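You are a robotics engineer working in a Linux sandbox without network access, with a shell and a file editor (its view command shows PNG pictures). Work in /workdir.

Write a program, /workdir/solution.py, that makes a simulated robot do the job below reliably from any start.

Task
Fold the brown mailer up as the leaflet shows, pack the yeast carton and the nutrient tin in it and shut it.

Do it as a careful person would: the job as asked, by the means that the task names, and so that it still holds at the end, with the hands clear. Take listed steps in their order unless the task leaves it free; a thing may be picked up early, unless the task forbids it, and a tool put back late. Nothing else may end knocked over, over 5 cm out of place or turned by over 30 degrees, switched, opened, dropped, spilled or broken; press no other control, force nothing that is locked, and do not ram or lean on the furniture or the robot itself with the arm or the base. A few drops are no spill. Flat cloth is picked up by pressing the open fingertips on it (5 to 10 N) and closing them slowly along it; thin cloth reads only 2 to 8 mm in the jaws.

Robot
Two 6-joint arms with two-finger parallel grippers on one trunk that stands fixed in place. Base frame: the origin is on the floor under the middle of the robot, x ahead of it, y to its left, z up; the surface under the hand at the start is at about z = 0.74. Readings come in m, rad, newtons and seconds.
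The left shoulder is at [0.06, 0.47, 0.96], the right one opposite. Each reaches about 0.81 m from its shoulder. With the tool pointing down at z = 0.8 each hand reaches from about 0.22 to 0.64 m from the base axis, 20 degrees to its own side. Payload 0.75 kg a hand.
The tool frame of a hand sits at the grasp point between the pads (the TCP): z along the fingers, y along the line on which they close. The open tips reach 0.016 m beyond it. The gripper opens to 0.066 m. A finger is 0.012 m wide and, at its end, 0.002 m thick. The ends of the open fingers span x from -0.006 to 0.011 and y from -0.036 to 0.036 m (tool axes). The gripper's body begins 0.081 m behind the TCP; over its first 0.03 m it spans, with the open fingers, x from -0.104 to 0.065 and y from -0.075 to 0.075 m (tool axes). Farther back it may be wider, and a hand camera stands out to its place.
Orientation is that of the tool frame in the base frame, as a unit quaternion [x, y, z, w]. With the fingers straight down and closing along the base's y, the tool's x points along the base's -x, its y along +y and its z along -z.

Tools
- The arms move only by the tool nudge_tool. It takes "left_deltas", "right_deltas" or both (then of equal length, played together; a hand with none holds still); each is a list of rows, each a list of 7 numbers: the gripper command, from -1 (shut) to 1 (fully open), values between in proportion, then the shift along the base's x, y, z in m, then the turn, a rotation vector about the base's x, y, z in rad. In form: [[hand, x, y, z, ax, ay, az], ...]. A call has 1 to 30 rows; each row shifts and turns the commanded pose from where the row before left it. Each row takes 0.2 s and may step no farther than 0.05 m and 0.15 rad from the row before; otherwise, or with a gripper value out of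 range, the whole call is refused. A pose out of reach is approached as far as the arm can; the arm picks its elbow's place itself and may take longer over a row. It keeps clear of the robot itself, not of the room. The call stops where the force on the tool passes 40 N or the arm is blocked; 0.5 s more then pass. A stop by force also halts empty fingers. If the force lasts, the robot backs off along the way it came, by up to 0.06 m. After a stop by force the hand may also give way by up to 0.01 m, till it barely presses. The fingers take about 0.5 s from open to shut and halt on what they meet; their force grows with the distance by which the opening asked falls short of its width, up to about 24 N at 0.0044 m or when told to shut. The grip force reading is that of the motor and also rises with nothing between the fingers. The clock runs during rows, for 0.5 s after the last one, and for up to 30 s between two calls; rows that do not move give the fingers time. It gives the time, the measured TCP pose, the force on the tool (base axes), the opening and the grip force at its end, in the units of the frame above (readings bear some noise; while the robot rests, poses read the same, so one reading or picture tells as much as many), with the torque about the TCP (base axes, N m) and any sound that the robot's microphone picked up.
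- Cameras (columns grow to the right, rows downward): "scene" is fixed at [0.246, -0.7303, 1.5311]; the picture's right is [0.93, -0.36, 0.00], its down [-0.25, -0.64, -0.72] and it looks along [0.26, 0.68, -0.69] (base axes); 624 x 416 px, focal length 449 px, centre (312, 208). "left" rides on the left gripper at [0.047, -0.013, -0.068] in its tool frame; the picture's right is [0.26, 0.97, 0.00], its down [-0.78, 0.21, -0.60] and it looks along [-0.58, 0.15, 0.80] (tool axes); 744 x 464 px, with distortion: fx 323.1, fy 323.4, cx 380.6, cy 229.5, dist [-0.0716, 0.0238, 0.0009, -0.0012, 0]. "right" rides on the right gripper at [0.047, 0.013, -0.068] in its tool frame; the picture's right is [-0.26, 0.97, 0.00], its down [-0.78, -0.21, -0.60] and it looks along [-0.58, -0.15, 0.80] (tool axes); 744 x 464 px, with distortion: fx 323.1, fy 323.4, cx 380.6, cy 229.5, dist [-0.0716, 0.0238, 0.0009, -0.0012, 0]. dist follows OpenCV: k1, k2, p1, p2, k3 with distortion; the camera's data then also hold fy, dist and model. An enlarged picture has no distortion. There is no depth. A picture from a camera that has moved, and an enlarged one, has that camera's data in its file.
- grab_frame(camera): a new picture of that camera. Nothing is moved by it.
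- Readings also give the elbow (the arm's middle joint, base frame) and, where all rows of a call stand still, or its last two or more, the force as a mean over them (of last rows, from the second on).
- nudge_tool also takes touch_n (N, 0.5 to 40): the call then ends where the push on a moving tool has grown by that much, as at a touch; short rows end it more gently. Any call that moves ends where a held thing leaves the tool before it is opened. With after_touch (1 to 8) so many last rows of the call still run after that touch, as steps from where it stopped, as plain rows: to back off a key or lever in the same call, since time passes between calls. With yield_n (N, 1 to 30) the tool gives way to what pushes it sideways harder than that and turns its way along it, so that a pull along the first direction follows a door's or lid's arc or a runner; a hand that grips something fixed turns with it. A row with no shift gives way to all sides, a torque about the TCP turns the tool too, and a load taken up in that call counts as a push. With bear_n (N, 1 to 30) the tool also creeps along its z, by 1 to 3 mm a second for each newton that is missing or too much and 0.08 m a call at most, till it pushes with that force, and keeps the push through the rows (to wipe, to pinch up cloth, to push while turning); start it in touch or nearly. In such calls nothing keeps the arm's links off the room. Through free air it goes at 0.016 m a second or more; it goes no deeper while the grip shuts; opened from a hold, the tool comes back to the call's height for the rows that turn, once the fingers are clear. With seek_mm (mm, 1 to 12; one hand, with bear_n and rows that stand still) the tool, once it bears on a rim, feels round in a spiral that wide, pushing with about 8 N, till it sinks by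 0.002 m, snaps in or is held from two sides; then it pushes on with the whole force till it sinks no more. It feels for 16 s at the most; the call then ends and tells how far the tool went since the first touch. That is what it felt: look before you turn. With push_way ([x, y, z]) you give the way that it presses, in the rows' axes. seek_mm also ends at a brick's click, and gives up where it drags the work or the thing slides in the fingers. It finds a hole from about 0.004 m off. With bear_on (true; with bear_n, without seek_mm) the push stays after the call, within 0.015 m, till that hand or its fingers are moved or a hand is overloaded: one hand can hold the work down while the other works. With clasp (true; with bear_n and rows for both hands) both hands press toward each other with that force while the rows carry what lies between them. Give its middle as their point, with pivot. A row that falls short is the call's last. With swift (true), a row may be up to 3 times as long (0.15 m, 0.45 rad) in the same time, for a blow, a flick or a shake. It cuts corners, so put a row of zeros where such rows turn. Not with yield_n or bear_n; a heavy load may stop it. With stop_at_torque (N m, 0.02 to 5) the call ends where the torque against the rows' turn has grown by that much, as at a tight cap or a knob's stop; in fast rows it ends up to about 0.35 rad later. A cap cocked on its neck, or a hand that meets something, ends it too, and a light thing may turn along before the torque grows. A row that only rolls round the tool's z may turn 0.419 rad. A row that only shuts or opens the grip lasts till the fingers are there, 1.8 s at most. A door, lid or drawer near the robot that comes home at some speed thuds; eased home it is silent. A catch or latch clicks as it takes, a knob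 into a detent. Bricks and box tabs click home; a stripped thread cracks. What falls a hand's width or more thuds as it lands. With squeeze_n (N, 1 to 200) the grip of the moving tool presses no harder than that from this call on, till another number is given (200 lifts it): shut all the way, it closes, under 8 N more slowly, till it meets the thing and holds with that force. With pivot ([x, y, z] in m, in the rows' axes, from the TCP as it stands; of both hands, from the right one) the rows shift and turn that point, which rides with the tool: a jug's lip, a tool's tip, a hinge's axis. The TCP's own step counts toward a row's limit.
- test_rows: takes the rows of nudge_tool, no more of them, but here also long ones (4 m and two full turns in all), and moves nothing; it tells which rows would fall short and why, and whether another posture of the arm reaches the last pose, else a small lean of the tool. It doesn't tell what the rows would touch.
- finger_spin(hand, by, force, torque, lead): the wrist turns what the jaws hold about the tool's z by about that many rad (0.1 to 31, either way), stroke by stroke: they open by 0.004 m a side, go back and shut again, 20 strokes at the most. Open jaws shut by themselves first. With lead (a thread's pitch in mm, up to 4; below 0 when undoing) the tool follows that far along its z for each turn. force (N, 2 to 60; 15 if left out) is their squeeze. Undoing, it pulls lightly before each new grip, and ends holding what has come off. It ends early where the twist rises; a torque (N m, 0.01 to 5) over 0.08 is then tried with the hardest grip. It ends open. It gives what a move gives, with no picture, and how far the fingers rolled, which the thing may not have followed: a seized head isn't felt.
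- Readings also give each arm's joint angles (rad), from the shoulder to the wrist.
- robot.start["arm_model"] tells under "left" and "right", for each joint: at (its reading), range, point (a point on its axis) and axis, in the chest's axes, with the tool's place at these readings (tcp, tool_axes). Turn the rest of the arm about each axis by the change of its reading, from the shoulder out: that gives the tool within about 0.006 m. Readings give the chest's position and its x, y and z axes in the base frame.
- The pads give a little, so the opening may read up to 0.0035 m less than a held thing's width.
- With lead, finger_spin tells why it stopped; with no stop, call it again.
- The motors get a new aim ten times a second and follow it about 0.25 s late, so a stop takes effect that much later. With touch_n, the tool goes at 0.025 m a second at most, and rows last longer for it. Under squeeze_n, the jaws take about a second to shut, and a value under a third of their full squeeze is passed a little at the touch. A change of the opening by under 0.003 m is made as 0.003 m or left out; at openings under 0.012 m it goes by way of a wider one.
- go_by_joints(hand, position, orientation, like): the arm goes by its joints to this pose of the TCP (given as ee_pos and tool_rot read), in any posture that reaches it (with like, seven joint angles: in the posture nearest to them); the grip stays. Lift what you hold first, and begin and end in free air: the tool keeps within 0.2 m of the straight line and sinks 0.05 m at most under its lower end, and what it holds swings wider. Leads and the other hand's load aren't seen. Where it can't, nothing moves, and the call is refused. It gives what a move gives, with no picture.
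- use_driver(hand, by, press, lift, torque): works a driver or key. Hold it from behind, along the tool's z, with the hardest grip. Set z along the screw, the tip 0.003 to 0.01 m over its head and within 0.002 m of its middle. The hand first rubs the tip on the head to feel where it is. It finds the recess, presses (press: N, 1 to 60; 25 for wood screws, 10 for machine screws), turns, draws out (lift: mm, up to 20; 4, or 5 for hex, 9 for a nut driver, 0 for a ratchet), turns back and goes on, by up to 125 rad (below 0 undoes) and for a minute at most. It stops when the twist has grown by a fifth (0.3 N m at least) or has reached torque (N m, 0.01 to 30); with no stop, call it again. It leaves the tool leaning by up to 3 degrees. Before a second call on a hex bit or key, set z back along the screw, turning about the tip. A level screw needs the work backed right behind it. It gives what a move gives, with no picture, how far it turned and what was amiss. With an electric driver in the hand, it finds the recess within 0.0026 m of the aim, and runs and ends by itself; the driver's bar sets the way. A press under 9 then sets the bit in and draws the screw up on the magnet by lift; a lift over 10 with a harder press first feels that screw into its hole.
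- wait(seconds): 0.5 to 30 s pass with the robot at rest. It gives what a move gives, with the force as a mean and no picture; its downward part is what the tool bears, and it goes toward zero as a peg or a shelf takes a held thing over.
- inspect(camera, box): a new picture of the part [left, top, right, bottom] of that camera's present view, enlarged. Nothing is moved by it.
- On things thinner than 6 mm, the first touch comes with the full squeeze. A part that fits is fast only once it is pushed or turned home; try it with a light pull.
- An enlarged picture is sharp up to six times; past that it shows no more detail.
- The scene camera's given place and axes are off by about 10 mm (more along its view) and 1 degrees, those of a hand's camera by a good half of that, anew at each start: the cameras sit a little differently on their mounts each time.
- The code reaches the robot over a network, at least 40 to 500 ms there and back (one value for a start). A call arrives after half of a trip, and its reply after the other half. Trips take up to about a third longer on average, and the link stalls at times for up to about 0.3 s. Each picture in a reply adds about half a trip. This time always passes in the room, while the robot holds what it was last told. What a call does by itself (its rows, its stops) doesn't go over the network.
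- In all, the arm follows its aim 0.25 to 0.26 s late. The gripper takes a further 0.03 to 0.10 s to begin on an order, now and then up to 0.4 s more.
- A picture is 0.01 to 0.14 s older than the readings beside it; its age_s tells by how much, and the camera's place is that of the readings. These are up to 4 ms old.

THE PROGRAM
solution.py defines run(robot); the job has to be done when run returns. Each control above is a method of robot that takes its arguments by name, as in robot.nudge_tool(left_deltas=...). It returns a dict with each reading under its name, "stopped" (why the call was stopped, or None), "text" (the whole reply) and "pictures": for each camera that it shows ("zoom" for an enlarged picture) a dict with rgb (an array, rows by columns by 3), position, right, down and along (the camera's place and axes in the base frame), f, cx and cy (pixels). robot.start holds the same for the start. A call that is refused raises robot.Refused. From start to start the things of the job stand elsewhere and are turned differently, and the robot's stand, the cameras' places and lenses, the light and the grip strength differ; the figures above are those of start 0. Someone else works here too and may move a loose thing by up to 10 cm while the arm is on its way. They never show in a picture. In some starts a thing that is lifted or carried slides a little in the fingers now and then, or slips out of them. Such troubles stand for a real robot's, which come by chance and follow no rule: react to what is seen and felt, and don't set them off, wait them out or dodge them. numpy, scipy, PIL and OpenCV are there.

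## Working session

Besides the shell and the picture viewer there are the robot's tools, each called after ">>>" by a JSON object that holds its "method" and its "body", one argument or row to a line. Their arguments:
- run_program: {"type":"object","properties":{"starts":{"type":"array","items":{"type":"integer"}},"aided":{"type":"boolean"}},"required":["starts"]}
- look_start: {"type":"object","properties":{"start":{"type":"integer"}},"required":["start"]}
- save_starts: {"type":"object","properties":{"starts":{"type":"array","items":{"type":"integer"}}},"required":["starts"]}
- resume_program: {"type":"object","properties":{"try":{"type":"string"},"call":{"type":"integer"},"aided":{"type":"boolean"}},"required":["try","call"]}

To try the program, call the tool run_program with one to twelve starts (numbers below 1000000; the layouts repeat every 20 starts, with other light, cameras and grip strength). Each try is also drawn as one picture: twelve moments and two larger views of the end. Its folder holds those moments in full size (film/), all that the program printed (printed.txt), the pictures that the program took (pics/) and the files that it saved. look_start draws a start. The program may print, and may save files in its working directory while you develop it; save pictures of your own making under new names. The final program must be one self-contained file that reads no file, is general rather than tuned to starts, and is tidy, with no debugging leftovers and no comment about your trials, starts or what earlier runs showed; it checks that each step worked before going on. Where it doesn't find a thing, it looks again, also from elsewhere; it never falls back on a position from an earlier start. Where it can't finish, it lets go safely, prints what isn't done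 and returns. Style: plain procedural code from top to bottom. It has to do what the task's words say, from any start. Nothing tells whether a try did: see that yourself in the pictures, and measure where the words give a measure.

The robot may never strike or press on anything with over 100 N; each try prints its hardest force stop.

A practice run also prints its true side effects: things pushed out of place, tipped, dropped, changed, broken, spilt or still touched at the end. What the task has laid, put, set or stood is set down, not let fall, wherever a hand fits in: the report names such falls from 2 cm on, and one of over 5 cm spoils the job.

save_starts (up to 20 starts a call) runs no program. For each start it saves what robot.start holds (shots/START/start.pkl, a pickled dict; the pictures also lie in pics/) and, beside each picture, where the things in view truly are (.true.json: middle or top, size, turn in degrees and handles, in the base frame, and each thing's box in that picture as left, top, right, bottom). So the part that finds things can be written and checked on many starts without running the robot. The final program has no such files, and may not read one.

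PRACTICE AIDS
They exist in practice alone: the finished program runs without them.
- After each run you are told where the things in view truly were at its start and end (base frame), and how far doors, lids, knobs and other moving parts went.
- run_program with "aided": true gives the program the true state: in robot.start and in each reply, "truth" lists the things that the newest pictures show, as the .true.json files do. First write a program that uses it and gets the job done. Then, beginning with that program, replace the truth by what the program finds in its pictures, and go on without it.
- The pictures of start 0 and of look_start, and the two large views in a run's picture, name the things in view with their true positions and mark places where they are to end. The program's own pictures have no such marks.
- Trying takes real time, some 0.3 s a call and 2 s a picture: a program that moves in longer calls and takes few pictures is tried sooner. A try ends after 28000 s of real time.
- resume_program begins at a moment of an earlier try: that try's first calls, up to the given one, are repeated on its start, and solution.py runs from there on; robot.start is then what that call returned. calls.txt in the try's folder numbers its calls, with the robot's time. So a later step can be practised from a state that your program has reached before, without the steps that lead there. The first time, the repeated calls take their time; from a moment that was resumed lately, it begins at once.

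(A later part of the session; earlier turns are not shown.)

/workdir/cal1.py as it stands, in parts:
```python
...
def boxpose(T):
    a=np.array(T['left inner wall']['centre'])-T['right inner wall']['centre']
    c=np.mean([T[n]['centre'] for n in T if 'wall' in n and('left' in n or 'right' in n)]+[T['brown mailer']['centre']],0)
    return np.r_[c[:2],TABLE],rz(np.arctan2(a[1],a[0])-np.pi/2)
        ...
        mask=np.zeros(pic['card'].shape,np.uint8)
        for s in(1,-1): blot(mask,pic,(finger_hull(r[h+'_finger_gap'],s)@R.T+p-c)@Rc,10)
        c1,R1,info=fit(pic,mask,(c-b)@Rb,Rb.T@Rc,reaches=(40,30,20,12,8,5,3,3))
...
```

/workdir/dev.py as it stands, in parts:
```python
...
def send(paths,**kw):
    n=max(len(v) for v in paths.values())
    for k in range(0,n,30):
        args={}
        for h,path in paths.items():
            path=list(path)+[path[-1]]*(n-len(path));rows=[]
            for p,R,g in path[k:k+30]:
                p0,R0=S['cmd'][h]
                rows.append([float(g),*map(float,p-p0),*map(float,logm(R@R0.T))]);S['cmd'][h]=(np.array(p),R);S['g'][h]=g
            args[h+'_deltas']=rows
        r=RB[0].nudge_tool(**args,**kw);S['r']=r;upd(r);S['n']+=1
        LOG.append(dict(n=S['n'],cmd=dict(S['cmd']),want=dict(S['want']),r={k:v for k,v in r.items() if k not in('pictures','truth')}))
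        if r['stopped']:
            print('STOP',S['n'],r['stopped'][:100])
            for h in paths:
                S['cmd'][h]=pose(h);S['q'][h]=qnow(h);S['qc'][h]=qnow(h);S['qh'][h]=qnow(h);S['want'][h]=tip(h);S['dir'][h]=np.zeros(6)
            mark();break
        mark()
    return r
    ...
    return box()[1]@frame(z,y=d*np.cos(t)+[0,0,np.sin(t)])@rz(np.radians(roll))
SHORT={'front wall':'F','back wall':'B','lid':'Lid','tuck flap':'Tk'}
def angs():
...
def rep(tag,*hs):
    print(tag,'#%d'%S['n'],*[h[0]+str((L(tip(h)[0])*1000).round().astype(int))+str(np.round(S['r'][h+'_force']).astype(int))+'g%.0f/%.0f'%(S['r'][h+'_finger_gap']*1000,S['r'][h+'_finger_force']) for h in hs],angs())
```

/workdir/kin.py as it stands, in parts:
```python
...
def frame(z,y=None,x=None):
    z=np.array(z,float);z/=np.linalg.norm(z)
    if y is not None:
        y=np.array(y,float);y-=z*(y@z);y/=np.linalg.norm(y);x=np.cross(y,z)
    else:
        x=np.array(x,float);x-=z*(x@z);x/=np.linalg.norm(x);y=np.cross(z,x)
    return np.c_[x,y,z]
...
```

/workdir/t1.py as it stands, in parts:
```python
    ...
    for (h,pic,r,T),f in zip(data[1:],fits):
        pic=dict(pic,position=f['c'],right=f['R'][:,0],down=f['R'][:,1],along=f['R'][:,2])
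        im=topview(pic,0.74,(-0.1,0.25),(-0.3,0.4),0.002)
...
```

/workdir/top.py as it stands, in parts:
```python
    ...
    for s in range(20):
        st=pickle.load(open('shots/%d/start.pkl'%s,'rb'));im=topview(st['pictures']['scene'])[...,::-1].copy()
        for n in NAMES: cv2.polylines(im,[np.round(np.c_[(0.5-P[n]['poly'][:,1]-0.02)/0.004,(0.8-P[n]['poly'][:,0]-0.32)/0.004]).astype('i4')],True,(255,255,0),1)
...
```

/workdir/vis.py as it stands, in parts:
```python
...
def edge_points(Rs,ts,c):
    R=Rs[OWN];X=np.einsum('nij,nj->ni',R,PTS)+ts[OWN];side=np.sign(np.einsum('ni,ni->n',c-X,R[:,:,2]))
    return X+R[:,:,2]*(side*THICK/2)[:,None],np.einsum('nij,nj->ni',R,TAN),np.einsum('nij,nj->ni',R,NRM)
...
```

```bash
cd /workdir && mkdir -p src && cat > src/a_motion.py <<'E'
"""Fold the mailer as its leaflet shows, pack the carton and the tin, and shut the lid.

Lengths are in metres, folds and leans in degrees. The mailer's frame has its origin on the table
under the middle of the base, u toward the lid, v to the left and z up.
"""
from types import SimpleNamespace

import cv2
import numpy as np
from scipy.optimize import least_squares
from scipy.spatial.transform import Rotation

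HANDS = ("left", "right")
SIDE = {"left": 1, "right": -1}
OTHER = {"left": "right", "right": "left"}
TABLE = 0.74
UP = np.array([0.0, 0.0, 1.0])

# What the program knows: the robot, its last reply, the arms, the mailer's pose and its folds.
S = SimpleNamespace(robot=None, reply=None, arm={}, place=None, fold={})


class Unfinished(Exception):
    """A step could not be brought about."""


def turn(vector):
    return Rotation.from_rotvec(vector).as_matrix()


def turn_between(old, new):
    return Rotation.from_matrix(new @ old.T).as_rotvec()


def sin(degrees):
    return np.sin(np.radians(degrees))


def cos(degrees):
    return np.cos(np.radians(degrees))


# ---------------------------------------------------------------- arms

JOINTS = [0, 1, 3, 4, 5, 6]
TIP = np.array([0.0, 0.0, 0.016])  # from the TCP to the middle between the fingertips
OPEN = 0.066
STIFFNESS = np.array([43, 120, 227, 10.4, 37, 10.4])  # N m per rad of lag behind the aim
STICTION = np.array([3, 16, 6, 3, 5, 3]) * 1e-3  # lag that a turning joint keeps
DEAD_BAND = np.array([1.2, 1.2, 1.5, 3, 2.5, 6]) * 1e-3
NO_LOAD = np.zeros(6)


def set_up_arm(hand):
    model = S.reply["arm_model"][hand]
    chest = np.array(S.reply["chest position"]).round(2)
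    axes = np.array(model["axis"])[JOINTS]
    S.arm[hand] = SimpleNamespace(
        zero=np.array(model["at"])[JOINTS], limits=np.array(model["range"])[JOINTS],
        points=np.array(model["point"])[JOINTS] + chest, axes=axes / np.linalg.norm(axes, axis=1)[:, None],
        tcp=model["tcp"] + chest, tool=Rotation.from_matrix(np.transpose(model["tool_axes"])).as_matrix(),
        offset=np.zeros(6), mount=np.zeros(6), sag=np.array([0, 0.010, -0.008, 0, 0, 0]), gap=OPEN)
    restart_aim(hand)


def forward(arm, q):
    """Fingertip middle, tool axes and Jacobian at the joint angles q."""
    R, t, points, axes = np.eye(3), np.zeros(3), [], []
    for point, axis, step in zip(arm.points, arm.axes, turn(arm.axes * (q - arm.zero)[:, None])):
        points.append(R @ point + t)
        axes.append(R @ axis)
        t, R = t + R @ (point - step @ point), R @ step
    p = R @ (arm.tcp + arm.tool @ TIP) + t
    return p, R @ arm.tool, np.vstack([np.cross(axes, p - np.array(points)).T, np.transpose(axes)])


def inverse(arm, p, R, q):
    for _ in range(40):
        at, axes, J = forward(arm, q)
        miss = np.r_[p - at, turn_between(axes, R)]
        if np.abs(miss).max() < 1e-5:
            return q
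        step = np.linalg.solve(J.T @ J + 1e-6 * np.eye(6), J.T @ miss)
        q = q + step * min(1, 0.3 / np.abs(step).max())
    raise Unfinished("a pose lies out of the arm's reach")


def read_pose(hand):
    R = Rotation.from_quat(S.reply[hand + "_tool_rot"]).as_matrix()
    return S.reply[hand + "_ee_pos"] + R @ TIP, R


def motors(hand):
    return inverse(S.arm[hand], *read_pose(hand), np.array(S.reply[hand + "_joint angles"])[JOINTS])


def true_pose(hand):
    return forward(S.arm[hand], motors(hand) + S.arm[hand].offset)[:2]


def restart_aim(hand):
    """Take the arm as it stands for what it was told."""
    arm = S.arm[hand]
    p, R = true_pose(hand)
    arm.told, arm.q, arm.stuck, arm.way = read_pose(hand), motors(hand), motors(hand), np.zeros(6)
    arm.goal = dict(p=p, R=R, gap=arm.gap, load=NO_LOAD)


def route(hand, *stops, step=0.04):
    """Evenly spaced waypoints through the stops; a stop names what changes of p, R, gap and load."""
    points, last = [], S.arm[hand].goal
    for stop in stops:
        goal = {**last, **stop}
        swing = turn_between(last["R"], goal["R"])
        pace = goal.pop("step", step)
        count = int(max(np.linalg.norm(goal["p"] - last["p"]) / pace, np.linalg.norm(swing) / min(0.13, 8 * pace),
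                        np.linalg.norm(goal["load"] - last["load"]) / 3) + 0.999) or 1
        for share in np.arange(1, count + 1) / count:
            point = {key: last[key] + (goal[key] - last[key]) * share for key in ("p", "gap", "load")}
            points.append(dict(point, R=turn(swing * share) @ last["R"]))
        last = goal
    return points


def rows_for(hand, points):
    """Rows that aim past each waypoint by what the soft joints lag under friction, weight and load."""
    arm, rows = S.arm[hand], []
    for point in points:
        arm.q = inverse(arm, point["p"], point["R"], arm.q + arm.offset) - arm.offset
        ahead = arm.q - arm.stuck
        turning = (np.abs(ahead) > DEAD_BAND) | (ahead * arm.way > 1e-4)
        arm.way, arm.stuck = np.where(turning, np.sign(ahead), arm.way), np.where(turning, arm.q, arm.stuck)
        arm.turned |= turning
        torque = forward(arm, arm.q)[2].T @ point["load"]
        p, R, _ = forward(arm, arm.stuck + arm.sag + STICTION * arm.way + torque / STIFFNESS)
        shift, swing = p - R @ TIP - arm.told[0] + arm.told[1] @ TIP, turn_between(arm.told[1], R)
        count = int(max(np.linalg.norm(shift) / 0.049, np.linalg.norm(swing) / 0.149)) + 1
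        grip = np.clip(2 * point["gap"] / OPEN - 1, -1, 1)
        rows += [np.r_[grip, shift / count, swing / count].tolist()] * count
        arm.told, arm.goal, arm.gap = (p, R), point, point["gap"]
    return rows


def follow(routes, rest=0, **options):
    """Play the hands' routes together and rest for so many rows. Gives what was heard and said."""
    for hand in routes:
        S.arm[hand].turned = np.zeros(6, bool)
    rows = {hand: rows_for(hand, points) for hand, points in routes.items()}
    count, text = max(map(len, rows.values())) + rest, ""
    for own in rows.values():
        own += [[own[-1][0]] + [0.0] * 6] * (count - len(own))
    for first in range(0, count, 30):
        S.reply = S.robot.nudge_tool(**{hand + "_deltas": own[first:first + 30] for hand, own in rows.items()}, **options)
        text += S.reply["text"]
        if S.reply["stopped"]:
            for hand in routes:
                restart_aim(hand)
            break
    return text


def move(hand, *stops, step=0.04, rest=0, **options):
    return follow({hand: route(hand, *stops, step=step)}, rest, **options)


def settle(*hands, within=0.001):
    """In free air, learn the arms' sag from where they rest, and correct until they are at their goals."""
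    for _ in range(4):
        off = []
        for hand in hands:
            arm, q = S.arm[hand], motors(hand)
            arm.sag = arm.sag + 0.7 * arm.turned * np.clip(arm.stuck - q, -0.02, 0.02)
            arm.stuck, arm.turned = q, np.zeros(6, bool)
            if np.linalg.norm(true_pose(hand)[0] - arm.goal["p"]) > within:
                off.append(hand)
        if not off:
            return
        follow({hand: [S.arm[hand].goal] for hand in off}, rest=1)


def arrive(hand, *stops, within=0.001):
    move(hand, *stops, rest=2)
    settle(hand, within=within)


def attitude(heading, lean=(0, 0)):
    """Tool pointing down, its camera looking toward heading, then leant so that the fingers point
    by lean = (along x, along y) degrees away from the vertical."""
    down = np.diag([-1.0, 1.0, -1.0])
    return turn(np.radians([lean[1], -lean[0], 0])) @ turn(UP * np.radians(heading)) @ down
E
cat > src/b_model.py <<'E'


# ---------------------------------------------------------------- the mailer's shape

BOARD = 0.0029


def arc(u, v, radius, start, end, count):
    return [(u + radius * cos(a), v + radius * sin(a)) for a in np.linspace(start, end, count)]


def die_cut():
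    """Each panel's parent, a point of its crease, the way it extends and its outline (given in mm)."""
    def mirrored(half, by):
        return half + [(u * by[0], v * by[1]) for u, v in half[::-1]]

    panels = {"base": (None, (0, 0), (1, 0), mirrored([(-61.5, 93.3), (61.5, 93.3)], (1, -1)))}
    for name, parent, u, half in (
            ("front", "base", -61.5, [(-61.5, 90), (-121.7, 90)] + arc(-121.7, 0, 10.6, 90, 15, 4)),
            ("back", "base", 61.5, [(61.5, 90), (121.7, 90), (121.7, 83.6), (122.8, 83.6)]),
            ("lid", "back", 122.8, [(122.8, 82), (242.4, 82)]),
            ("tuck", "lid", 242.4, [(242.4, 76.9)] + arc(274.5, 56, 20.9, 90, 0, 5))):
        panels[name] = (parent, (u, 0), (np.sign(u), 0), mirrored(half, (1, -1)))
    ear = [(64.4, 90), (64.4, 142.4), (68, 146.4), (103.9, 146.4), (117.6, 121.6), (119.5, 90)]
    wing = [(124.2, 82), (130, 98.9), (143.7, 113.3), (158.2, 123.8), (174.9, 133.1), (216.3, 133.1), (234.2, 82)]
    inner = [(58.4, 161.1), (55.5, 218.7), (43.8, 218.7), (42.2, 221.8), (22.2, 221.8), (20.6, 218.7)]
    for hand, s in SIDE.items():
        for name, parent, outline in (
                ("front ear", "front", [(-u, v) for u, v in ear]), ("back ear", "back", ear), ("wing", "lid", wing),
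                ("outer", "base", mirrored([(61.5, 93.3), (62.6, 99), (62.6, 154.1)], (-1, 1))),
                ("top", hand + " outer", mirrored([(58.4, 154.1), (58.4, 161.1)], (-1, 1))),
                ("inner", hand + " top", mirrored(inner, (-1, 1)))):
            panels[hand + " " + name] = (parent, (0, s * outline[0][1]), (0, s), [(u, s * v) for u, v in outline])
    return {name: SimpleNamespace(parent=parent, crease=np.r_[at, 0] / 1000, way=np.r_[way, 0.0], outline=np.array(outline) / 1000)
            for name, (parent, at, way, outline) in panels.items()}


PANELS = die_cut()
NAMES = list(PANELS)
SLOTS = [np.array([(19.3, 83.8), (45.1, 83.8), (45.1, 88.6), (19.3, 88.6)]) * (a, b) / 1000 for a in (1, -1) for b in (1, -1)]
SHAPES = list(enumerate(panel.outline for panel in PANELS.values()))


def chart_cell(points):
    return np.clip(np.round((points[..., :2] + (0.13, 0.23)) * 4000), 0, (1759, 1839)).astype(np.int32)


def draw_chart():
    """The flat blank as a raster of panel numbers."""
    chart = np.full((1840, 1760), -1, np.int16)
    for number, outline in SHAPES + [(-1, slot) for slot in SLOTS]:
        cv2.fillPoly(chart, [chart_cell(outline)], number)
    return chart


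CHART = draw_chart()


def panel_at(points):
    cell = chart_cell(points)
    return CHART[cell[..., 1], cell[..., 0]]


def sample_edges():
    """Points along the cut edges, with their panel, their direction and their outward normal."""
    rows = []
    for number, outline in SHAPES + [(0, slot) for slot in SLOTS]:
        for a, b in zip(outline, np.roll(outline, -1, 0)):
            length = np.linalg.norm(b - a)
            count, along = round(length / 0.003), (b - a) / length
            for point in a + np.outer((np.arange(count) + 0.5) / max(count, 1), b - a):
                for out in (along[::-1] * (1, -1), along[::-1] * (-1, 1)):
                    if panel_at(point + 0.0007 * out) < 0:
                        rows.append(np.r_[point, 0, along, 0, out, 0, number])
    rows = np.array(rows)
    return SimpleNamespace(at=rows[:, :3], along=rows[:, 3:6], out=rows[:, 6:9], panel=rows[:, 9].astype(int))


EDGES = sample_edges()


def box_axes(place=None):
    return turn(UP * (S.place if place is None else place)[2])


def spot(u, v, z=0.0):
    """A point of the mailer's frame in the robot's."""
    return np.r_[S.place[:2], TABLE] + box_axes() @ (u, v, z)


def panel_poses(place, fold):
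    """For each panel, the rotation and shift that take it from the flat blank to where it is."""
    poses = {"base": (box_axes(place), np.r_[place[:2], TABLE + BOARD / 2])}
    for name in NAMES[1:]:
        panel = PANELS[name]
        R, t = poses[panel.parent]
        bend = turn(np.radians(fold[name]) * np.array([panel.way[1], -panel.way[0], 0]))
        poses[name] = (R @ bend, t + R @ (panel.crease - bend @ panel.crease))
    return np.array([R for R, _ in poses.values()]), np.array([t for _, t in poses.values()])


def cast(origin, rays, poses):
    """The first panel that each ray meets (-1 for none), and how far away."""
    first, nearest = np.full(len(rays), -1), np.full(len(rays), 9.0)
    for number, (R, t) in enumerate(zip(*poses)):
        o, d = (origin - t) @ R, rays @ R
        far = (np.sign(o[2]) * BOARD / 2 - o[2]) / (d[:, 2] + 1e-12)
        hit = (panel_at(o + d * far[:, None]) == number) & (far > 0) & (far < nearest)
        first[hit], nearest[hit] = number, far[hit]
    return first, nearest
E
cat > src/c_vision.py <<'E'


# ---------------------------------------------------------------- seeing

def box_corners(x, y, z):
    return np.array([(a, b, c) for a in x for b in y for c in z], float)


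def hand_hulls(gap):
    """Convex pieces of a hand, measured from the middle between its fingertips: two fingers, then the body."""
    fingers = [np.vstack([box_corners((-wide, wide), (s * gap / 2, s * (gap / 2 + thick)), (z,))
                          for z, wide, thick in ((0, 0.006, 0.003), (-0.066, 0.03, 0.028), (-0.097, 0.035, 0.045))])
               for s in (1, -1)]
    return fingers + [box_corners((-0.104, 0.065), (-0.075, 0.075), (-0.097, -0.16)),
                      box_corners((-0.05, 0.05), (-0.05, 0.05), (-0.16, -0.25))]


def pixels(view, points):
    x, y, z = np.moveaxis((points - view.origin) @ view.axes, -1, 0)
    x, y = x / np.maximum(z, 1e-3), y / np.maximum(z, 1e-3)
    r = np.minimum(x * x + y * y, 2.5)
    k1, k2, p1, p2, _ = view.dist
    gain = 1 + k1 * r + k2 * r * r
    bent = np.stack([x * gain + 2 * p1 * x * y + p2 * (r + 2 * x * x), y * gain + 2 * p2 * x * y + p1 * (r + 2 * y * y)], -1)
    return np.where(z[..., None] > 0.01, bent * view.K.diagonal()[:2] + view.K[:2, 2], -999)


def rays_through(view, points):
    flat = cv2.undistortPointsIter(points.reshape(-1, 1, 2).astype(float), view.K, view.dist, None, None, (3, 12, 1e-6))
    return np.c_[flat[:, 0], np.ones(len(flat))] @ view.axes.T


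def pick(image, points, outside=0):
    points = np.atleast_2d(points.T).T.astype(np.float32)
    grid = points if points.ndim == 3 else points[:, None]
    values = cv2.remap(image, grid[..., 0], grid[..., 1], cv2.INTER_LINEAR, borderValue=outside)
    return values if points.ndim == 3 else values[:, 0]


def camera_pose(view, offset, mount):
    p, R, _ = forward(S.arm[view.camera], view.q + offset)
    return p + R @ (view.seat + mount[:3]), R @ turn(mount[3:]) @ view.seat_axes


def make_view(camera, picture):
    """A picture with its camera's best known pose, a measure of brownness and a mask of the hands."""
    rgb = picture["rgb"].astype(np.float32)
    warmth = np.clip(rgb[..., 0] - rgb[..., 2], 0, None)
    view = SimpleNamespace(
        camera=camera, rgb=rgb, origin=np.array(picture["position"]), dist=np.array(picture.get("dist", np.zeros(5))),
        axes=Rotation.from_matrix(np.c_[picture["right"], picture["down"], picture["along"]]).as_matrix(),
        K=np.array([[picture["f"], 0, picture["cx"]], [0, picture.get("fy", picture["f"]), picture["cy"]], [0, 0, 1]]),
        brown=np.minimum(rgb[..., 0], 20 + 5 * warmth), hidden=np.zeros(rgb.shape[:2], np.uint8))
    if camera in HANDS:
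        p, R = read_pose(camera)
        view.q, view.seat, view.seat_axes = motors(camera), (view.origin - p) @ R, R.T @ view.axes
        view.origin, view.axes = camera_pose(view, S.arm[camera].offset, S.arm[camera].mount)
    for hand in HANDS:
        p, R = true_pose(hand)
        for hull in hand_hulls(S.reply[hand + "_finger_gap"])[:2 if hand == camera else 4]:
            cloud = np.vstack([hull[:, None] * share + hull * (1 - share) for share in (0.25, 0.5)]).reshape(-1, 3)
            corners = pixels(view, cloud @ R.T + p)
            corners = corners[corners[:, 0] != -999]
            if len(corners):
                outline = cv2.convexHull(np.clip(corners, -4000, 4000).astype(np.int32))
                cv2.fillConvexPoly(view.hidden, outline, 1)
                cv2.polylines(view.hidden, [outline], True, 1, 14)
    return view


def look(camera):
    return make_view(camera, S.robot.grab_frame(camera=camera)["pictures"][camera])


def is_card(rgb):
    r, g, b = np.moveaxis(rgb, -1, 0)
    return (r > 45) & (r - b > 0.17 * r) & (g > 0.6 * r) & (g < 1.04 * r) & (g > b)


def edge_points(poses, origin, which):
    """Edge samples on the faces that look toward origin, with their directions and outward normals."""
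    R, t = poses[0][EDGES.panel[which]], poses[1][EDGES.panel[which]]
    at, along, out = (np.einsum("nij,nj->ni", R, part[which]) for part in (EDGES.at, EDGES.along, EDGES.out))
    facing = np.sign(np.sum((origin - at - t) * R[:, :, 2], 1))
    return at + t + R[:, :, 2] * facing[:, None] * BOARD / 2, along, out


def match_edges(view, poses, reach):
    """Find the card's rim in the picture, within reach pixels of where it should show against the table."""
    at, along, out = edge_points(poses, view.origin, slice(None))
    p = pixels(view, at)
    which = np.flatnonzero(pick(view.hidden, p, outside=1) == 0)
    if not len(which):
        return SimpleNamespace(which=which, at=p[:0], normal=p[:0], sought=0)
    p, tangent = p[which], pixels(view, at[which] + 1e-4 * along[which]) - p[which]
    tangent /= np.linalg.norm(tangent, axis=1)[:, None] + 1e-12
    normal = tangent[:, ::-1] * (1, -1)
    normal *= np.sign(np.sum(normal * (pixels(view, at[which] + 1e-4 * out[which]) - p), 1))[:, None]
    free = cast(view.origin, rays_through(view, p - 2 * normal), poses)[0] == EDGES.panel[which]
    free &= cast(view.origin, rays_through(view, p + 3 * normal), poses)[0] < 0
    steps = np.arange(-reach - 2, reach + 2.1, 0.5)
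    line = p[:, None] + normal[:, None] * steps[:, None]
    profile = sum(pick(view.brown, line + tangent[:, None] * aside) for aside in (-1.5, 0, 1.5)) / 3
    drop = (profile[:, :-4] - profile[:, 4:]) * (pick(view.hidden, line[:, 2:-2], outside=1) == 0)
    best = np.clip(np.argmax(drop * (1 - 0.3 * (steps[2:-2] / reach) ** 2), 1), 1, drop.shape[1] - 2)
    a, b, c = (drop[np.arange(len(best)), best + k] for k in (-1, 0, 1))
    shift = steps[best + 2] - 0.35 + 0.5 * np.clip(0.5 * (a - c) / np.minimum(a - 2 * b + c, -1e-6), -1, 1)
    found = free & (b > 12)
    return SimpleNamespace(which=which[found], at=(p + normal * shift[:, None])[found], normal=normal[found], sought=free.sum())


def fit_mailer(views, place, fold, loose, slack, reaches):
    """Fit the mailer's place and the loose folds to the views. loose gives each fold's doubt in degrees, slack
    that of the place and of the cameras' positions and axes. The views keep their fitted poses."""
    names = list(loose)
    doubt = np.r_[slack[0], slack[0], 6 * slack[0], [loose[name] for name in names], np.tile(np.repeat(slack[1:], 3), len(views))]
    given = [(view.origin, view.axes) for view in views]

    def apply(x):
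        for view, (origin, axes), change in zip(views, given, x[3 + len(names):].reshape(-1, 6)):
            view.origin, view.axes = origin + change[:3], turn(change[3:]) @ axes
        return place + x[:3], {**fold, **{name: fold[name] + change for name, change in zip(names, x[3:])}}

    def misses(x):
        poses = panel_poses(*apply(x * doubt))
        return np.concatenate([np.sum((pixels(view, edge_points(poses, view.origin, m.which)[0]) - m.at) * m.normal, 1)
                               for view, m in zip(views, matches)])

    x = np.zeros(len(doubt))
    for reach in reaches:
        poses = panel_poses(*apply(x * doubt))
        matches = [match_edges(view, poses, reach) for view in views]
        miss = misses(x)
        J = np.array([(misses(x + 1e-3 * unit) - miss) / 1e-3 for unit in np.eye(len(x))]).T
        step = np.zeros(len(x))
        for width in (0.7, 0.5, 0.3, 0.2):
            weight = 0.25 / (1 + ((miss + J @ step) / (reach * width)) ** 2) ** 2
            step = -np.linalg.solve(J.T @ (J * weight[:, None]) + np.eye(len(x)), J.T @ (weight * miss) + x)
        x = x + step
    near = np.abs(misses(x)) < 1.2
    hits = np.bincount(EDGES.panel[np.concatenate([m.which for m in matches])[near]], minlength=len(NAMES))
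    place, fold = apply(x * doubt)
    return SimpleNamespace(place=place, fold=fold, hits=dict(zip(NAMES, hits)), count=near.sum(),
                           share=near.sum() / max(1, sum(m.sought for m in matches)))


def find_blank(views):
    """Search the table for the flat blank's shape."""
    cell = 0.004
    x, y = np.meshgrid(np.arange(-0.2, 0.9, cell), np.arange(-0.7, 0.7, cell), indexing="ij")
    votes = np.zeros(x.shape, np.float32)
    for view in views:
        p = pixels(view, np.stack([x, y, np.full(x.shape, TABLE)], -1))
        votes += np.where(is_card(pick(view.rgb, p)), 1, -0.5) * (pick(view.hidden, p, outside=1) == 0)
    around = np.stack(np.meshgrid(*[np.arange(-80, 81) * cell] * 2, 0, indexing="ij"), -1)[:, :, 0]
    best = (-np.inf, None)
    for yaw in np.radians(np.arange(-90, 91, 3)):
        shape = (panel_at(around @ turn(UP * yaw)) >= 0).astype(np.float32)
        score = cv2.matchTemplate(votes, 1.5 * shape - 0.5 * cv2.dilate(shape, np.ones((11, 11))), cv2.TM_CCORR)
        i, j = np.unravel_index(score.argmax(), score.shape)
        if score[i, j] > best[0]:
            best = (score[i, j], np.array([x[i + 80, 0], y[0, j + 80], yaw]))
    return best[1]


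def calibrate(views):
    """From views of the flat blank, find each arm's joint offsets, each camera's seat and the blank's place."""
    seen = []
    for view in views:
        fit = fit_mailer([view], S.place, S.fold, {}, (1e-6, 0.02, 0.1), (40, 30, 20, 12, 8, 5, 3, 3))
        if fit.count > 120 and fit.share > 0.75:
            seen.append(view)
    if min(sum(view.camera == hand for view in seen) for hand in HANDS) < 4:
        return False
    doubt = np.r_[np.tile(np.r_[0.012, 0.008, 0.008, 0.03, 0.015, 0.02, [0.004] * 3, [0.008] * 3], 2), 0.02, 0.02, 0.05]
    middle = spot(0, 0)

    def misses(x):
        y, parts = x * doubt, [0.4 * x]
        for view in seen:
            own = y[12 * HANDS.index(view.camera):]
            origin, axes = camera_pose(view, own[:6], own[6:12])
            moved = turn(UP * y[26])
            error = turn_between(moved @ view.axes, axes)
            shift = origin - (middle + moved @ (view.origin - middle) + (y[24], y[25], 0))
            parts += [1000 * (shift + np.cross(error, 0.13 * axes[:, 2])), 100 * error]
        return np.concatenate(parts)

    y = least_squares(misses, np.zeros(27), loss="soft_l1").x * doubt
    for hand, own in zip(HANDS, y[:24].reshape(2, 12)):
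        arm = S.arm[hand]
        arm.offset, arm.mount = own[:6], own[6:]
        arm.goal = dict(arm.goal, **dict(zip("pR", forward(arm, arm.q + arm.offset))))
    S.place = S.place + y[24:]
    return True
E
cat > src/d_prepare.py <<'E'


# ---------------------------------------------------------------- getting ready

WORK_PLACE = np.array([0.32, 0.035, 0.0])


def grip_pose(heading, lean=(0, 0)):
    """An attitude given in the mailer's frame."""
    return box_axes() @ attitude(heading, lean)


def pressing(force, arm=(0, 0, 0)):
    """The load of pushing down with so many newtons at the end of arm, counted from between the fingertips."""
    return np.r_[-force * UP, np.cross(arm, -force * UP)]


def aside(hand):
    return dict(p=np.array([0.28, SIDE[hand] * 0.27 + 0.03, TABLE + 0.2]), R=attitude(-SIDE[hand] * 60), gap=OPEN)


def locate_blank():
    follow({hand: route(hand, aside(hand)) for hand in HANDS}, rest=2)
    views = [look(camera) for camera in ("scene",) + HANDS]
    S.place = find_blank(views)
    fit = fit_mailer(views[1:], S.place, S.fold, {}, (0.02, 0.006, 0.03), (30, 20, 12, 8, 5, 3))
    S.place = fit.place
    return fit.count > 150 and fit.share > 0.6


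def slide_blank():
    """Press the blank with both hands and slide it to where both reach all of it."""
    start = S.place
    holds = {hand: turn(-UP * start[2] / 2) @ (-0.02, SIDE[hand] * 0.1, BOARD) for hand in HANDS}
    follow({hand: route(hand, dict(p=spot(*holds[hand]) + 0.05 * UP, R=attitude(0, (0, -SIDE[hand] * 8)), gap=0),
                        dict(p=spot(*holds[hand]) + 0.012 * UP)) for hand in HANDS}, rest=2)
    settle(*HANDS, within=0.003)
    stops = {hand: [dict(p=spot(*holds[hand]), step=0.004), dict(load=pressing(6))] for hand in HANDS}
    count = int(max(np.linalg.norm(WORK_PLACE[:2] - start[:2]) / 0.006, abs(start[2]) / 0.04)) + 1
    for share in np.arange(1, count + 1) / count:
        S.place = start + (WORK_PLACE - start) * share
        for hand in HANDS:
            stops[hand].append(dict(p=spot(*holds[hand])))
    follow({hand: route(hand, *stops[hand]) for hand in HANDS}, rest=2)
    follow({hand: route(hand, dict(load=NO_LOAD), dict(p=spot(*holds[hand]) + 0.05 * UP, step=0.015)) for hand in HANDS})


# Fingertip place (u, v, z), heading and lean of the left hand for each calibration view; the right hand mirrors them.
SURVEY = (((-0.05, 0.16, 0.13), -45, (0, 0)), ((-0.06, 0.13, 0.07), 0, (-15, -25)), ((0.04, 0.19, 0.08), -90, (25, 10)),
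          ((0.12, 0.13, 0.10), -150, (10, -10)), ((0.05, 0.13, 0.07), -100, (-15, -25)), ((0.0, 0.2, 0.07), -70, (5, -40)))


def survey():
    views = []
    for (u, v, z), heading, lean in SURVEY:
        follow({hand: route(hand, dict(p=spot(u, s * v, z), R=grip_pose(s * heading, (lean[0], s * lean[1])), gap=OPEN))
                for hand, s in SIDE.items()}, rest=4)
        views += [look(hand) for hand in HANDS]
    return views


def begin(robot):
    S.robot, S.reply, S.fold = robot, robot.start, dict.fromkeys(NAMES[1:], 0.0)
    for hand in HANDS:
        set_up_arm(hand)
E
cat > hz.py <<'E'
"""dev harness: loads src/*.py as one module, counts calls, keeps truth, snapshots state at marks"""
import glob, pickle, copy, types, sys, numpy as np, cv2, time
np.set_printoptions(precision=1,suppress=True,linewidth=170)
C=types.ModuleType('core');sys.modules['core']=C
for f in sorted(glob.glob('/workdir/src/*.py')): exec(compile(open(f).read(),f,'exec'),C.__dict__)
globals().update({k:v for k,v in C.__dict__.items() if not k.startswith('__')})
D=types.SimpleNamespace(n=0,truth={},seen=[],marks={},views=[],log=[])
class Proxy:
    def __init__(s,r): s.r=r;s.start=r.start;s.Refused=r.Refused;upd(r.start)
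    def __getattr__(s,k):
        def f(**kw):
            r=getattr(s.r,k)(**kw);D.n+=1;upd(r)
            if r.get('stopped'): print('STOP #%d'%D.n,r['stopped'][:120])
            for l in r['text'].split('\n'):
                if any(w in l.lower() for w in('sound','click','thud','short','heard')): print('TXT #%d'%D.n,l[:160])
            if k=='nudge_tool': D.log.append((D.n,{h:dict(goal=a.goal,told=a.told,sag=a.sag,way=a.way,q=a.q) for h,a in S.arm.items()},{k:v for k,v in r.items() if k not in('pictures','truth','text')}))
            return r
        return f
def upd(r):
    if r.get('truth'):
        for t in r['truth']: D.truth[t['name'].replace('brown mailer ','')]=t
        D.seen=[t['name'].replace('brown mailer ','') for t in r['truth']]
_mv=C.make_view
def _make_view(camera,picture):
    v=_mv(camera,picture);D.views.append((D.n,camera,picture,dict(S.reply,pictures=None,truth=None),copy.deepcopy((S.arm,S.place,S.fold)),copy.deepcopy(D.truth),list(D.seen)));return v
C.make_view=_make_view
def start(robot,run=None,label=None):
    if run is None: C.begin(Proxy(robot));return
    st=pickle.load(open(glob.glob('/workdir/runs/%03d*/marks.pkl'%run)[0],'rb'))[label]
    S.__dict__.update(st['S']);D.n=st['n'];D.truth=st['truth'];S.robot=Proxy(robot)
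    if abs(robot.start['time']-S.reply['time'])>1e-3: print('RESUME MISMATCH: use call',D.n,robot.start['time'],S.reply['time'])
def mark(label):
    st={k:v for k,v in S.__dict__.items() if k!='robot'};st['reply']={k:v for k,v in S.reply.items() if k not in('pictures','truth')}
    D.marks[label]=copy.deepcopy(dict(S=st,n=D.n,truth=D.truth));print('MARK',label,'#%d'%D.n,'t=%d'%S.reply['time']);save()
def save():
    pickle.dump(D.marks,open('marks.pkl','wb'));pickle.dump(D.views,open('views.pkl','wb'));pickle.dump(D.log,open('log.pkl','wb'))
SHORT={'front wall':'F','back wall':'B','lid':'Lid','tuck flap':'Tk'}
def angs(T=None,seen=None):
    T=T or D.truth;o=['%s=%.0f'%(SHORT.get(n,''.join(w[0] for w in n.split()[:3])),T[n]['now']) for n in (seen or D.seen) if abs(T[n].get('now',0))>0.9]
    m=T.get('brown mailer')
    return ' '.join(sorted(o))+(' @%d,%d,%d'%(m['centre'][0]*1000,m['centre'][1]*1000,m['yaw']+90)+(' tilt%s'%m['tilt'] if m['tilt'] else '') if m else '')
def local(p): return (p-spot(0,0))@box_axes()
def rep(tag,*hs):
    print(tag,'#%d'%D.n,*[h[0]+str((local(true_pose(h)[0])*1000).round().astype(int)).replace('  ',' ')+'g%.0f/%.0f'%(S.reply[h+'_finger_gap']*1000,S.reply[h+'_finger_force']) for h in hs],angs())
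def peek(u=0,v=0,z=0.04,w=200):
    "scene zoom round a point of the mailer's frame"
    if not hasattr(S,'scene'):
        p=S.robot.grab_frame(camera='scene')['pictures']['scene'];S.scene={k:v for k,v in p.items() if k!='rgb'}
    p=S.scene;d=spot(u,v,z)-p['position'];c=np.array([d@p['right'],d@p['down']])*p['f']/(d@p['along'])+[p['cx'],p['cy']];h=w*2/3
    l=np.clip(c[0]-w/2,0,624-w);t=np.clip(c[1]-h/2,0,416-h);S.robot.inspect(camera='scene',box=[int(l),int(t),int(l+w),int(t+h)])
def overlay(view,place=None,fold=None,reach=3):
    im=view.rgb[...,::-1].astype('u1').copy();poses=panel_poses(S.place if place is None else place,fold or S.fold)
    im[view.hidden>0,0]=110
    for p in pixels(view,edge_points(poses,view.origin,slice(None))[0]): cv2.circle(im,(int(p[0]*16),int(p[1]*16)),14,(0,0,255),-1,cv2.LINE_AA,4)
    for p in match_edges(view,poses,reach).at: cv2.circle(im,(int(p[0]*16),int(p[1]*16)),14,(0,255,0),-1,cv2.LINE_AA,4)
    return im
def load_views(run):
    "yields (n, view, truth, seen) with S set as it was"
    for n,camera,picture,reply,(arm,place,fold),T,seen in pickle.load(open(glob.glob('/workdir/runs/%03d*/views.pkl'%run)[0] if isinstance(run,int) else run+'/views.pkl','rb')):
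        S.reply,S.arm,S.place,S.fold=reply,arm,place,fold
        yield n,_mv(camera,picture),T,seen
def sheet(ims,cols=3,w=500,out='/workdir/v/s1.png'):
    ims=[cv2.resize(i,(w,int(w*0.624)),interpolation=cv2.INTER_AREA) for i in ims];ims+=[ims[0]*0]*(-len(ims)%cols)
    cv2.imwrite(out,np.vstack([np.hstack(ims[i:i+cols]) for i in range(0,len(ims),cols)]))
E
cat > t3.py <<'E'
from hz import *
import json
for s in range(20):
    st=pickle.load(open('shots/%d/start.pkl'%s,'rb'));C.begin(types.SimpleNamespace(start=st));t=time.time()
    views=[_v for _v in (C.make_view(c,st['pictures'][c]) for c in('scene',)+HANDS)]
    pl=find_blank(views);t1=time.time()-t;fit=fit_mailer(views[1:],pl,S.fold,{},(0.02,0.006,0.03),(30,20,12,8,5,3))
    m=[t for c in('scene','left','right') for t in json.load(open('shots/%d/pics/000_%s.true.json'%(s,c)))['things'] if t['name']=='brown mailer'][0]
    tr=np.r_[m['centre'][:2],np.radians(m['yaw']+90)];k=[1000,1000,57.3]
    print(s,(pl-tr)*k,(fit.place-tr)*k,fit.count,'%.2f %.1fs %.1fs'%(fit.share,t1,time.time()-t))
S.place=WORK_PLACE
for h,s in SIDE.items():
    for (u,v,z),hd,ln in SURVEY: print(route and inverse(S.arm[h],spot(u,s*v,z),grip_pose(s*hd,(ln[0],s*ln[1])),S.arm[h].q),end='')
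E
python3 t3.py
```

```text
0 [-4.  1.  1.] [-0.8  2.3 -0.9] 825 1.00 0.3s 0.5s
1 [37. 32.  0.] [ 5.4 23.6  2.1] 59 0.17 0.3s 0.4s
2 [-17.  -8.   1.] [-1.5  6.3  0.2] 460 0.97 0.3s 0.4s
3 [  6. -19.   2.] [  2.3 -12.    1.8] 443 1.00 0.3s 0.4s
4 [22. 16. -1.] [ 3.1 -2.3 -0.7] 815 0.99 0.3s 0.4s
5 [ 12. -27.   1.] [18.7 -4.  -4.7] 305 0.71 0.3s 0.3s
6 [ 5. 10.  3.] [ 5.1  3.2 -0.3] 522 1.00 0.3s 0.4s
7 [  4. -25.   3.] [ 7.5 -1.7  1. ] 317 0.99 0.3s 0.4s
8 [-1. 37.  1.] [-6.1 -2.7 -0.5] 442 1.00 0.3s 0.4s
9 [-3. -6. -1.] [ 2.6  4.4 -0.5] 646 0.98 0.3s 0.4s
10 [ 7. -1.  2.] [ 6.8 -0.9  0.6] 370 1.00 0.3s 0.4s
11 [16. 19.  2.] [ 2.4  4.4 -0.2] 705 1.00 0.3s 0.4s
12 [26. 24.  0.] [22.9 21.   1.8] 25 0.09 0.3s 0.4s
13 [11.  5.  1.] [-0.7  4.4 -2.3] 446 1.00 0.3s 0.4s
14 [-2. -6. -1.] [ 0.5 -2.3  1.7] 527 0.98 0.3s 0.4s
15 [-4.  5. -1.] [-1.1 -1.7 -1.1] 494 1.00 0.3s 0.4s
16 [ 0. 17. -1.] [-0.7 -3.3  2.6] 301 0.64 0.3s 0.4s
17 [ 16. -17.   0.] [ 6.1 -7.7  0.1] 443 1.00 0.3s 0.3s
18 [19.  1. -3.] [ 1.8 -2.4  1.5] 451 1.00 0.3s 0.4s
19 [ 4. 16. -1.] [-1.4 -2.6  1.7] 368 1.00 0.3s 0.3s
[0.9 0.1 2.  0.  1.  0.1][0.7 0.3 2.2 0.8 0.8 0.1][ 0.9  0.3  2.1 -0.7  0.8 -0.1][ 0.7  0.4  1.7  0.   0.8 -2. ][ 0.5  0.5  1.8  0.6  1.  -1.6][ 0.4  0.2  2.4  1.4  0.6 -2.1][1.  0.3 1.8 0.  1.1 0.2][0.8 0.4 2.  0.7 0.8 0.3][ 1.   0.4  1.8 -0.6  0.9 -0.1][ 0.8  0.6  1.5  0.   0.9 -1.8][ 0.7  0.6  1.6  0.6  1.  -1.4][ 0.6  0.3  2.3  1.5  0.5 -2. ]
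```

```bash
cd /workdir && sed -i 's/votes += np.where(is_card(pick(view.rgb, p)), 1, -0.5) \* (pick(view.hidden, p, outside=1) == 0)/trust = 1 if view.camera in HANDS else 0.3\n        votes += trust * np.where(is_card(pick(view.rgb, p)), 1, -0.5) * (pick(view.hidden, p, outside=1) == 0)/' src/c_vision.py
cat > solution.py <<'E'
import sys; sys.path.insert(0,'/workdir')
from hz import *
def run(robot):
    start(robot)
    print(locate_blank(),S.place*[1000,1000,57.3],angs())
    slide_blank();rep('slid',*HANDS)
    print(locate_blank(),S.place*[1000,1000,57.3],angs())
    views=survey();print(calibrate(views),S.place*[1000,1000,57.3],angs())
    for h in HANDS: print(S.arm[h].offset*1000,S.arm[h].mount*1000,S.arm[h].sag*1000)
    mark('cal')
E
```

```text
(no output)
```

>>> {"method": "run_program", "body": {
  "starts": [11],
  "aided": true
}}

```text
start 11: the program ran to its end; ended at 47 s after 32 calls; force stops 0; side effects: none; picture: runs/018_start11/film.png
truly, at the start (base frame, m): brown mailer middle [0.368, 0.081, 0.741], turned -47.0 degrees; yeast carton middle [0.334, 0.341, 0.749], turned -50.0 degrees; brown mailer inside top [0.371, 0.084, 0.743], turned -47.0 degrees; nutrient tin middle [0.303, -0.418, 0.749], turned 170.0 degrees; brown mailer left back ear middle [0.354, 0.229, 0.741], turned to 0.0 degrees (shut 90.0, open 0.0); brown mailer back wall middle [0.436, 0.144, 0.741], turned to -0.0 degrees (shut 90.0, open 0.0); brown mailer left outer wall middle [0.283, 0.171, 0.741], turned to 0.0 degrees (shut 90.0, open 0.0); brown mailer left wall top middle [0.26, 0.196, 0.741], turned to 0.0 degrees (shut 90.0, open 0.0); brown mailer left lid wing middle [0.43, 0.283, 0.741], turned to 0.0 degrees (shut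 90.0, open 0.0); brown mailer lid middle [0.501, 0.206, 0.741], turned to -0.0 degrees (shut 90.0, open 0.0); brown mailer left inner wall middle [0.237, 0.22, 0.741], turned to 0.0 degrees (shut 90.0, open 0.0); brown mailer left front ear middle [0.222, 0.104, 0.741], turned to -0.0 degrees (shut 90.0, open 0.0); brown mailer front wall middle [0.302, 0.018, 0.741], turned to 0.0 degrees (shut 90.0, open 0.0); brown mailer right back ear middle [0.515, 0.058, 0.741], turned to 0.0 degrees (shut 90.0, open 0.0); brown mailer tuck flap middle [0.564, 0.265, 0.741], turned to -0.0 degrees (shut 90.0, open 0.0); brown mailer right lid wing middle [0.574, 0.131, 0.741], turned to 0.0 degrees (shut 90.0, open 0.0)
truly, at the end (base frame, m): brown mailer middle [0.347, 0.037, 0.742], turned -71.0 degrees; yeast carton middle [0.334, 0.341, 0.749], turned -50.0 degrees; brown mailer inside top [0.351, 0.038, 0.743], turned -71.0 degrees; nutrient tin middle [0.303, -0.418, 0.749], turned 170.0 degrees; brown mailer right inner wall middle [0.408, -0.144, 0.742], turned to -0.0 degrees (shut 90.0, open 0.0); brown mailer left inner wall middle [0.286, 0.218, 0.742], turned to -0.0 degrees (shut 90.0, open 0.0); brown mailer right wall top middle [0.397, -0.113, 0.742], turned to -0.0 degrees (shut 90.0, open 0.0); brown mailer left wall top middle [0.296, 0.187, 0.742], turned to 0.1 degrees (shut 90.0, open 0.0); brown mailer right outer wall middle [0.387, -0.081, 0.742], turned to 0.0 degrees (shut 90.0, open 0.0); brown mailer left outer wall middle [0.307, 0.154, 0.742], turned to 0.0 degrees (shut 90.0, open 0.0); brown mailer right back ear middle [0.47, -0.045, 0.742], turned to 0.0 degrees (shut 90.0, open 0.0); brown mailer left back ear middle [0.395, 0.177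, 0.742], turned to 0.0 degrees (shut 90.0, open 0.0); brown mailer right front ear middle [0.299, -0.103, 0.742], turned to 0.0 degrees (shut 90.0, open 0.0); brown mailer left front ear middle [0.223, 0.119, 0.742], turned to 0.0 degrees (shut 90.0, open 0.0); brown mailer right lid wing middle [0.554, -0.003, 0.742], turned to 0.0 degrees (shut 90.0, open 0.0); brown mailer left lid wing middle [0.487, 0.195, 0.742], turned to 0.0 degrees (shut 90.0, open 0.0)
truly, parts that move: brown mailer left back ear turns from 90 (shut) to 0 (open) degrees: 0 at the start, 0 to 0 on the way, 0 at the end; brown mailer back wall turns from 90 (shut) to 0 (open) degrees: -0 at the start, -0 to -0 on the way, -0 at the end; brown mailer left outer wall turns from 90 (shut) to 0 (open) degrees: 0 at the start, 0 to 0 on the way, 0 at the end; brown mailer left wall top turns from 90 (shut) to 0 (open) degrees: 0 at the start, 0 to 0.1 on the way, 0.1 at the end; brown mailer left lid wing turns from 90 (shut) to 0 (open) degrees: 0 at the start, 0 to 0 on the way, 0 at the end; brown mailer lid turns from 90 (shut) to 0 (open) degrees: -0 at the start, -0 to -0 on the way, 0 at the end; brown mailer left inner wall turns from 90 (shut) to 0 (open) degrees: 0 at the start, 0 to 0 on the way, -0 at the end; brown mailer left front ear turns from 90 (shut) to 0 (open) degrees: -0 at the start, -0 to -0 on the way, 0 at the end
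True [371.2  86.9  42.8]  @368,81,43
slid #10 l[ 17 102 47]g0/17 r[-54 -84 50]g0/19  @347,37,19
True [349.7  43.3  18.1]  @347,37,19
True [348.1  35.1  18.3]  @347,37,19
[ -9.1   0.9  -2.6  45.2 -13.6   8.5] [-3.2 -3.1  5.3  3.7 -2.8 -0.6] [  0.7  11.4 -13.2  -4.5   1.8   1.8]
[-20.9  -1.7   2.8  34.5  10.2 -16.8] [ 4.8 -1.2 -9.  -2.2  7.3 -2.1] [  0.5  16.7 -43.8  -5.7  18.9   5.4]
MARK cal #32 t=45
```

```bash
cd /workdir && cat > lg.py <<'E'
import sys;from hz import *
run,a,b=map(int,sys.argv[1:4]);hs=[h for h in HANDS if len(sys.argv)<5 or h[0] in sys.argv[4]]
d=glob.glob('runs/%03d*'%run)[0];st=list(pickle.load(open(d+'/marks.pkl','rb')).values())[-1];S.__dict__.update(st['S'])
for n,A,r in pickle.load(open(d+'/log.pkl','rb')):
    if a<=n<=b:
        S.reply=r
        for h in hs:
            g=A[h]['goal'];p,R=true_pose(h)
            print(n,h[0],'goal',(local(g['p'])*1000).round().astype(int),'err',(p-g['p'])@box_axes()*1000,np.degrees(turn_between(g['R'],R)@box_axes()),'dq',((motors(h)-A[h]['q'])*1000).round().astype(int),'q',motors(h),'F',np.round(r[h+'_force']).astype(int),'g%.0f/%.0f'%(r[h+'_finger_gap']*1000,r[h+'_finger_force']))
E
python3 lg.py 18 1 12
```

```text
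1 l goal [ 19 273 200] err [-1.4 -8.6  3.3] [-2.1  2.7  1.9] dq [-15  13 -21  19  21 -22] q [ 0.6 -0.2  2.1  0.   1.2 -0.4] F [ 9 -8  1] g66/0
1 r goal [-151 -240  200] err [-2.  -1.3  2.8] [ 2.2  2.7 -1.2] dq [-18   8 -18  24  25 -21] q [ 0.8 -0.1  2.   0.   1.2 -0.3] F [10 10  2] g66/0
5 l goal [ 13 141  15] err [-0.  -3.   0.5] [-1.3  1.3  3.4] dq [-1 -2  7  6 -3 -3] q [0.8 0.4 2.  0.2 0.6 0.7] F [ 1 -2  6] g0/17
5 r goal [ 24 -59  15] err [ -8.4 -10.6  -9.6] [ 1.   2.4 -1.2] dq [ -1  -8  53  12 -29  -9] q [0.9 0.9 1.2 0.1 1.  0.9] F [-6 -9  5] g0/19
6 l goal [ 13 141  15] err [-0.  -3.   0.5] [-1.3  1.3  3.4] dq [-1 -2  7  6 -3 -3] q [0.8 0.4 2.  0.2 0.6 0.7] F [ 1 -2  6] g0/17
6 r goal [ 24 -59  15] err [ -5.1 -10.7  -6.7] [ 0.4  2.  -1.1] dq [  0  -4  34  -5 -14   1] q [0.9 0.9 1.2 0.1 1.  0.9] F [-11 -16   2] g0/19
7 l goal [ 13 141  15] err [-0.  -3.   0.5] [-1.3  1.3  3.4] dq [-1 -2  7  6 -3 -3] q [0.8 0.4 2.  0.2 0.6 0.7] F [ 2 -1  6] g0/18
7 r goal [ 24 -59  15] err [-3.4 -8.  -4.4] [ 0.7  2.2 -1.2] dq [ 1  2 15  1 -1  1] q [0.9 0.9 1.2 0.1 1.  0.9] F [-12 -16   4] g0/19
8 l goal [ 13 141  15] err [-0.  -3.   0.5] [-1.3  1.3  3.4] dq [-1 -2  7  6 -3 -3] q [0.8 0.4 2.  0.2 0.6 0.7] F [ 3 -2  5] g0/17
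8 r goal [ 24 -59  15] err [ 0.2 -5.   1.3] [ 1.2  1.8 -1.2] dq [ 1  0 -3  4  8  1] q [0.9 0.9 1.1 0.1 1.  0.9] F [-5 -6 -4] g0/18
9 l goal [22 98  3] err [ 3.1  3.5 -0.8] [-0.4  0.9  2.3] dq [ -8  -4  14 -19   5  -5] q [0.8 0.6 1.9 0.1 0.6 0.7] F [-11  18  22] g0/17
9 r goal [-106  -55    3] err [ 10.1 -10.    0.5] [ 0.2  1.  -1.8] dq [-16   6 -15 -14  10  -2] q [1.1 0.6 1.7 0.1 0.7 1. ] F [10  9  5] g0/19
10 l goal [22 98 53] err [-0.7 -3.1 -4.8] [-0.9  1.5  2.4] dq [ 0 13  2 -2 -3 -5] q [0.8 0.5 1.8 0.1 0.8 0.7] F [ 0  0 -9] g0/17
10 r goal [-106  -55   53] err [ 2.9 -3.7 -2.5] [ 0.2  1.6 -1.2] dq [  1  15 -17  -7  10   2] q [1.1 0.5 1.7 0.1 0.8 1. ] F [ 0  0 -8] g0/19
11 l goal [ 19 273 200] err [-0.4 -9.   4.2] [-2.3  2.4  1.9] dq [-15  11 -23  16  18 -21] q [ 0.6 -0.2  2.1  0.   1.2 -0.4] F [ 9 -9 -1] g66/0
11 r goal [-151 -240  200] err [ 3.7  0.  10.5] [ 2.1  2.2 -1.3] dq [-18  12 -51  18  47 -16] q [ 0.8 -0.1  2.   0.   1.3 -0.3] F [10 10  0] g66/0
```

```bash
cd /workdir && python3 - <<'E'
s=open('src/a_motion.py').read()
s=s.replace('''def route(hand,''','''def take_post(hand, p, R):
    """Go by the joints to a pose in free air; from then on the arm's commanded pose is known exactly."""
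    S.reply = S.robot.go_by_joints(hand=hand, position=(p - R @ TIP).tolist(), orientation=Rotation.from_matrix(R).as_quat().tolist())
    restart_aim(hand)
    S.arm[hand].told = (p, R)


def route(hand,''')
open('src/a_motion.py','w').write(s)
s=open('src/d_prepare.py').read()
s=s.replace('''        S.place = start + (WORK_PLACE - start) * share
        for hand in HANDS:
            stops[hand].append(dict(p=spot(*holds[hand])))
''','''        S.place = start + (WORK_PLACE - start) * share
        for hand in HANDS:
            way = spot(*holds[hand]) - stops[hand][0]["p"]
            drag = np.r_[3 * way / (np.linalg.norm(way) + 0.005), 0, 0, 0]
            stops[hand].append(dict(p=spot(*holds[hand]), load=pressing(6) + drag))
''').replace("+ 0.012 * UP","+ 0.015 * UP")
open('src/d_prepare.py','w').write(s)
E
cat > solution.py <<'E'
import sys; sys.path.insert(0,'/workdir')
from hz import *
def run(robot):
    start(robot)
    for h in HANDS: take_post(h,aside(h)['p'],aside(h)['R']);print(h,(read_pose(h)[0]-aside(h)['p'])*1000,np.degrees(turn_between(aside(h)['R'],read_pose(h)[1])))
    for k in range(4):
        print(locate_blank(),S.place*[1000,1000,57.3],angs())
        if (np.abs(S.place-WORK_PLACE)<(0.012,0.012,0.07)).all(): break
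        slide_blank();rep('slid',*HANDS)
    views=survey();print(calibrate(views),S.place*[1000,1000,57.3],angs())
    for h in HANDS: print(S.arm[h].offset*1000,S.arm[h].mount*1000,S.arm[h].sag*1000)
    mark('cal')
E
```

```text
(no output)
```

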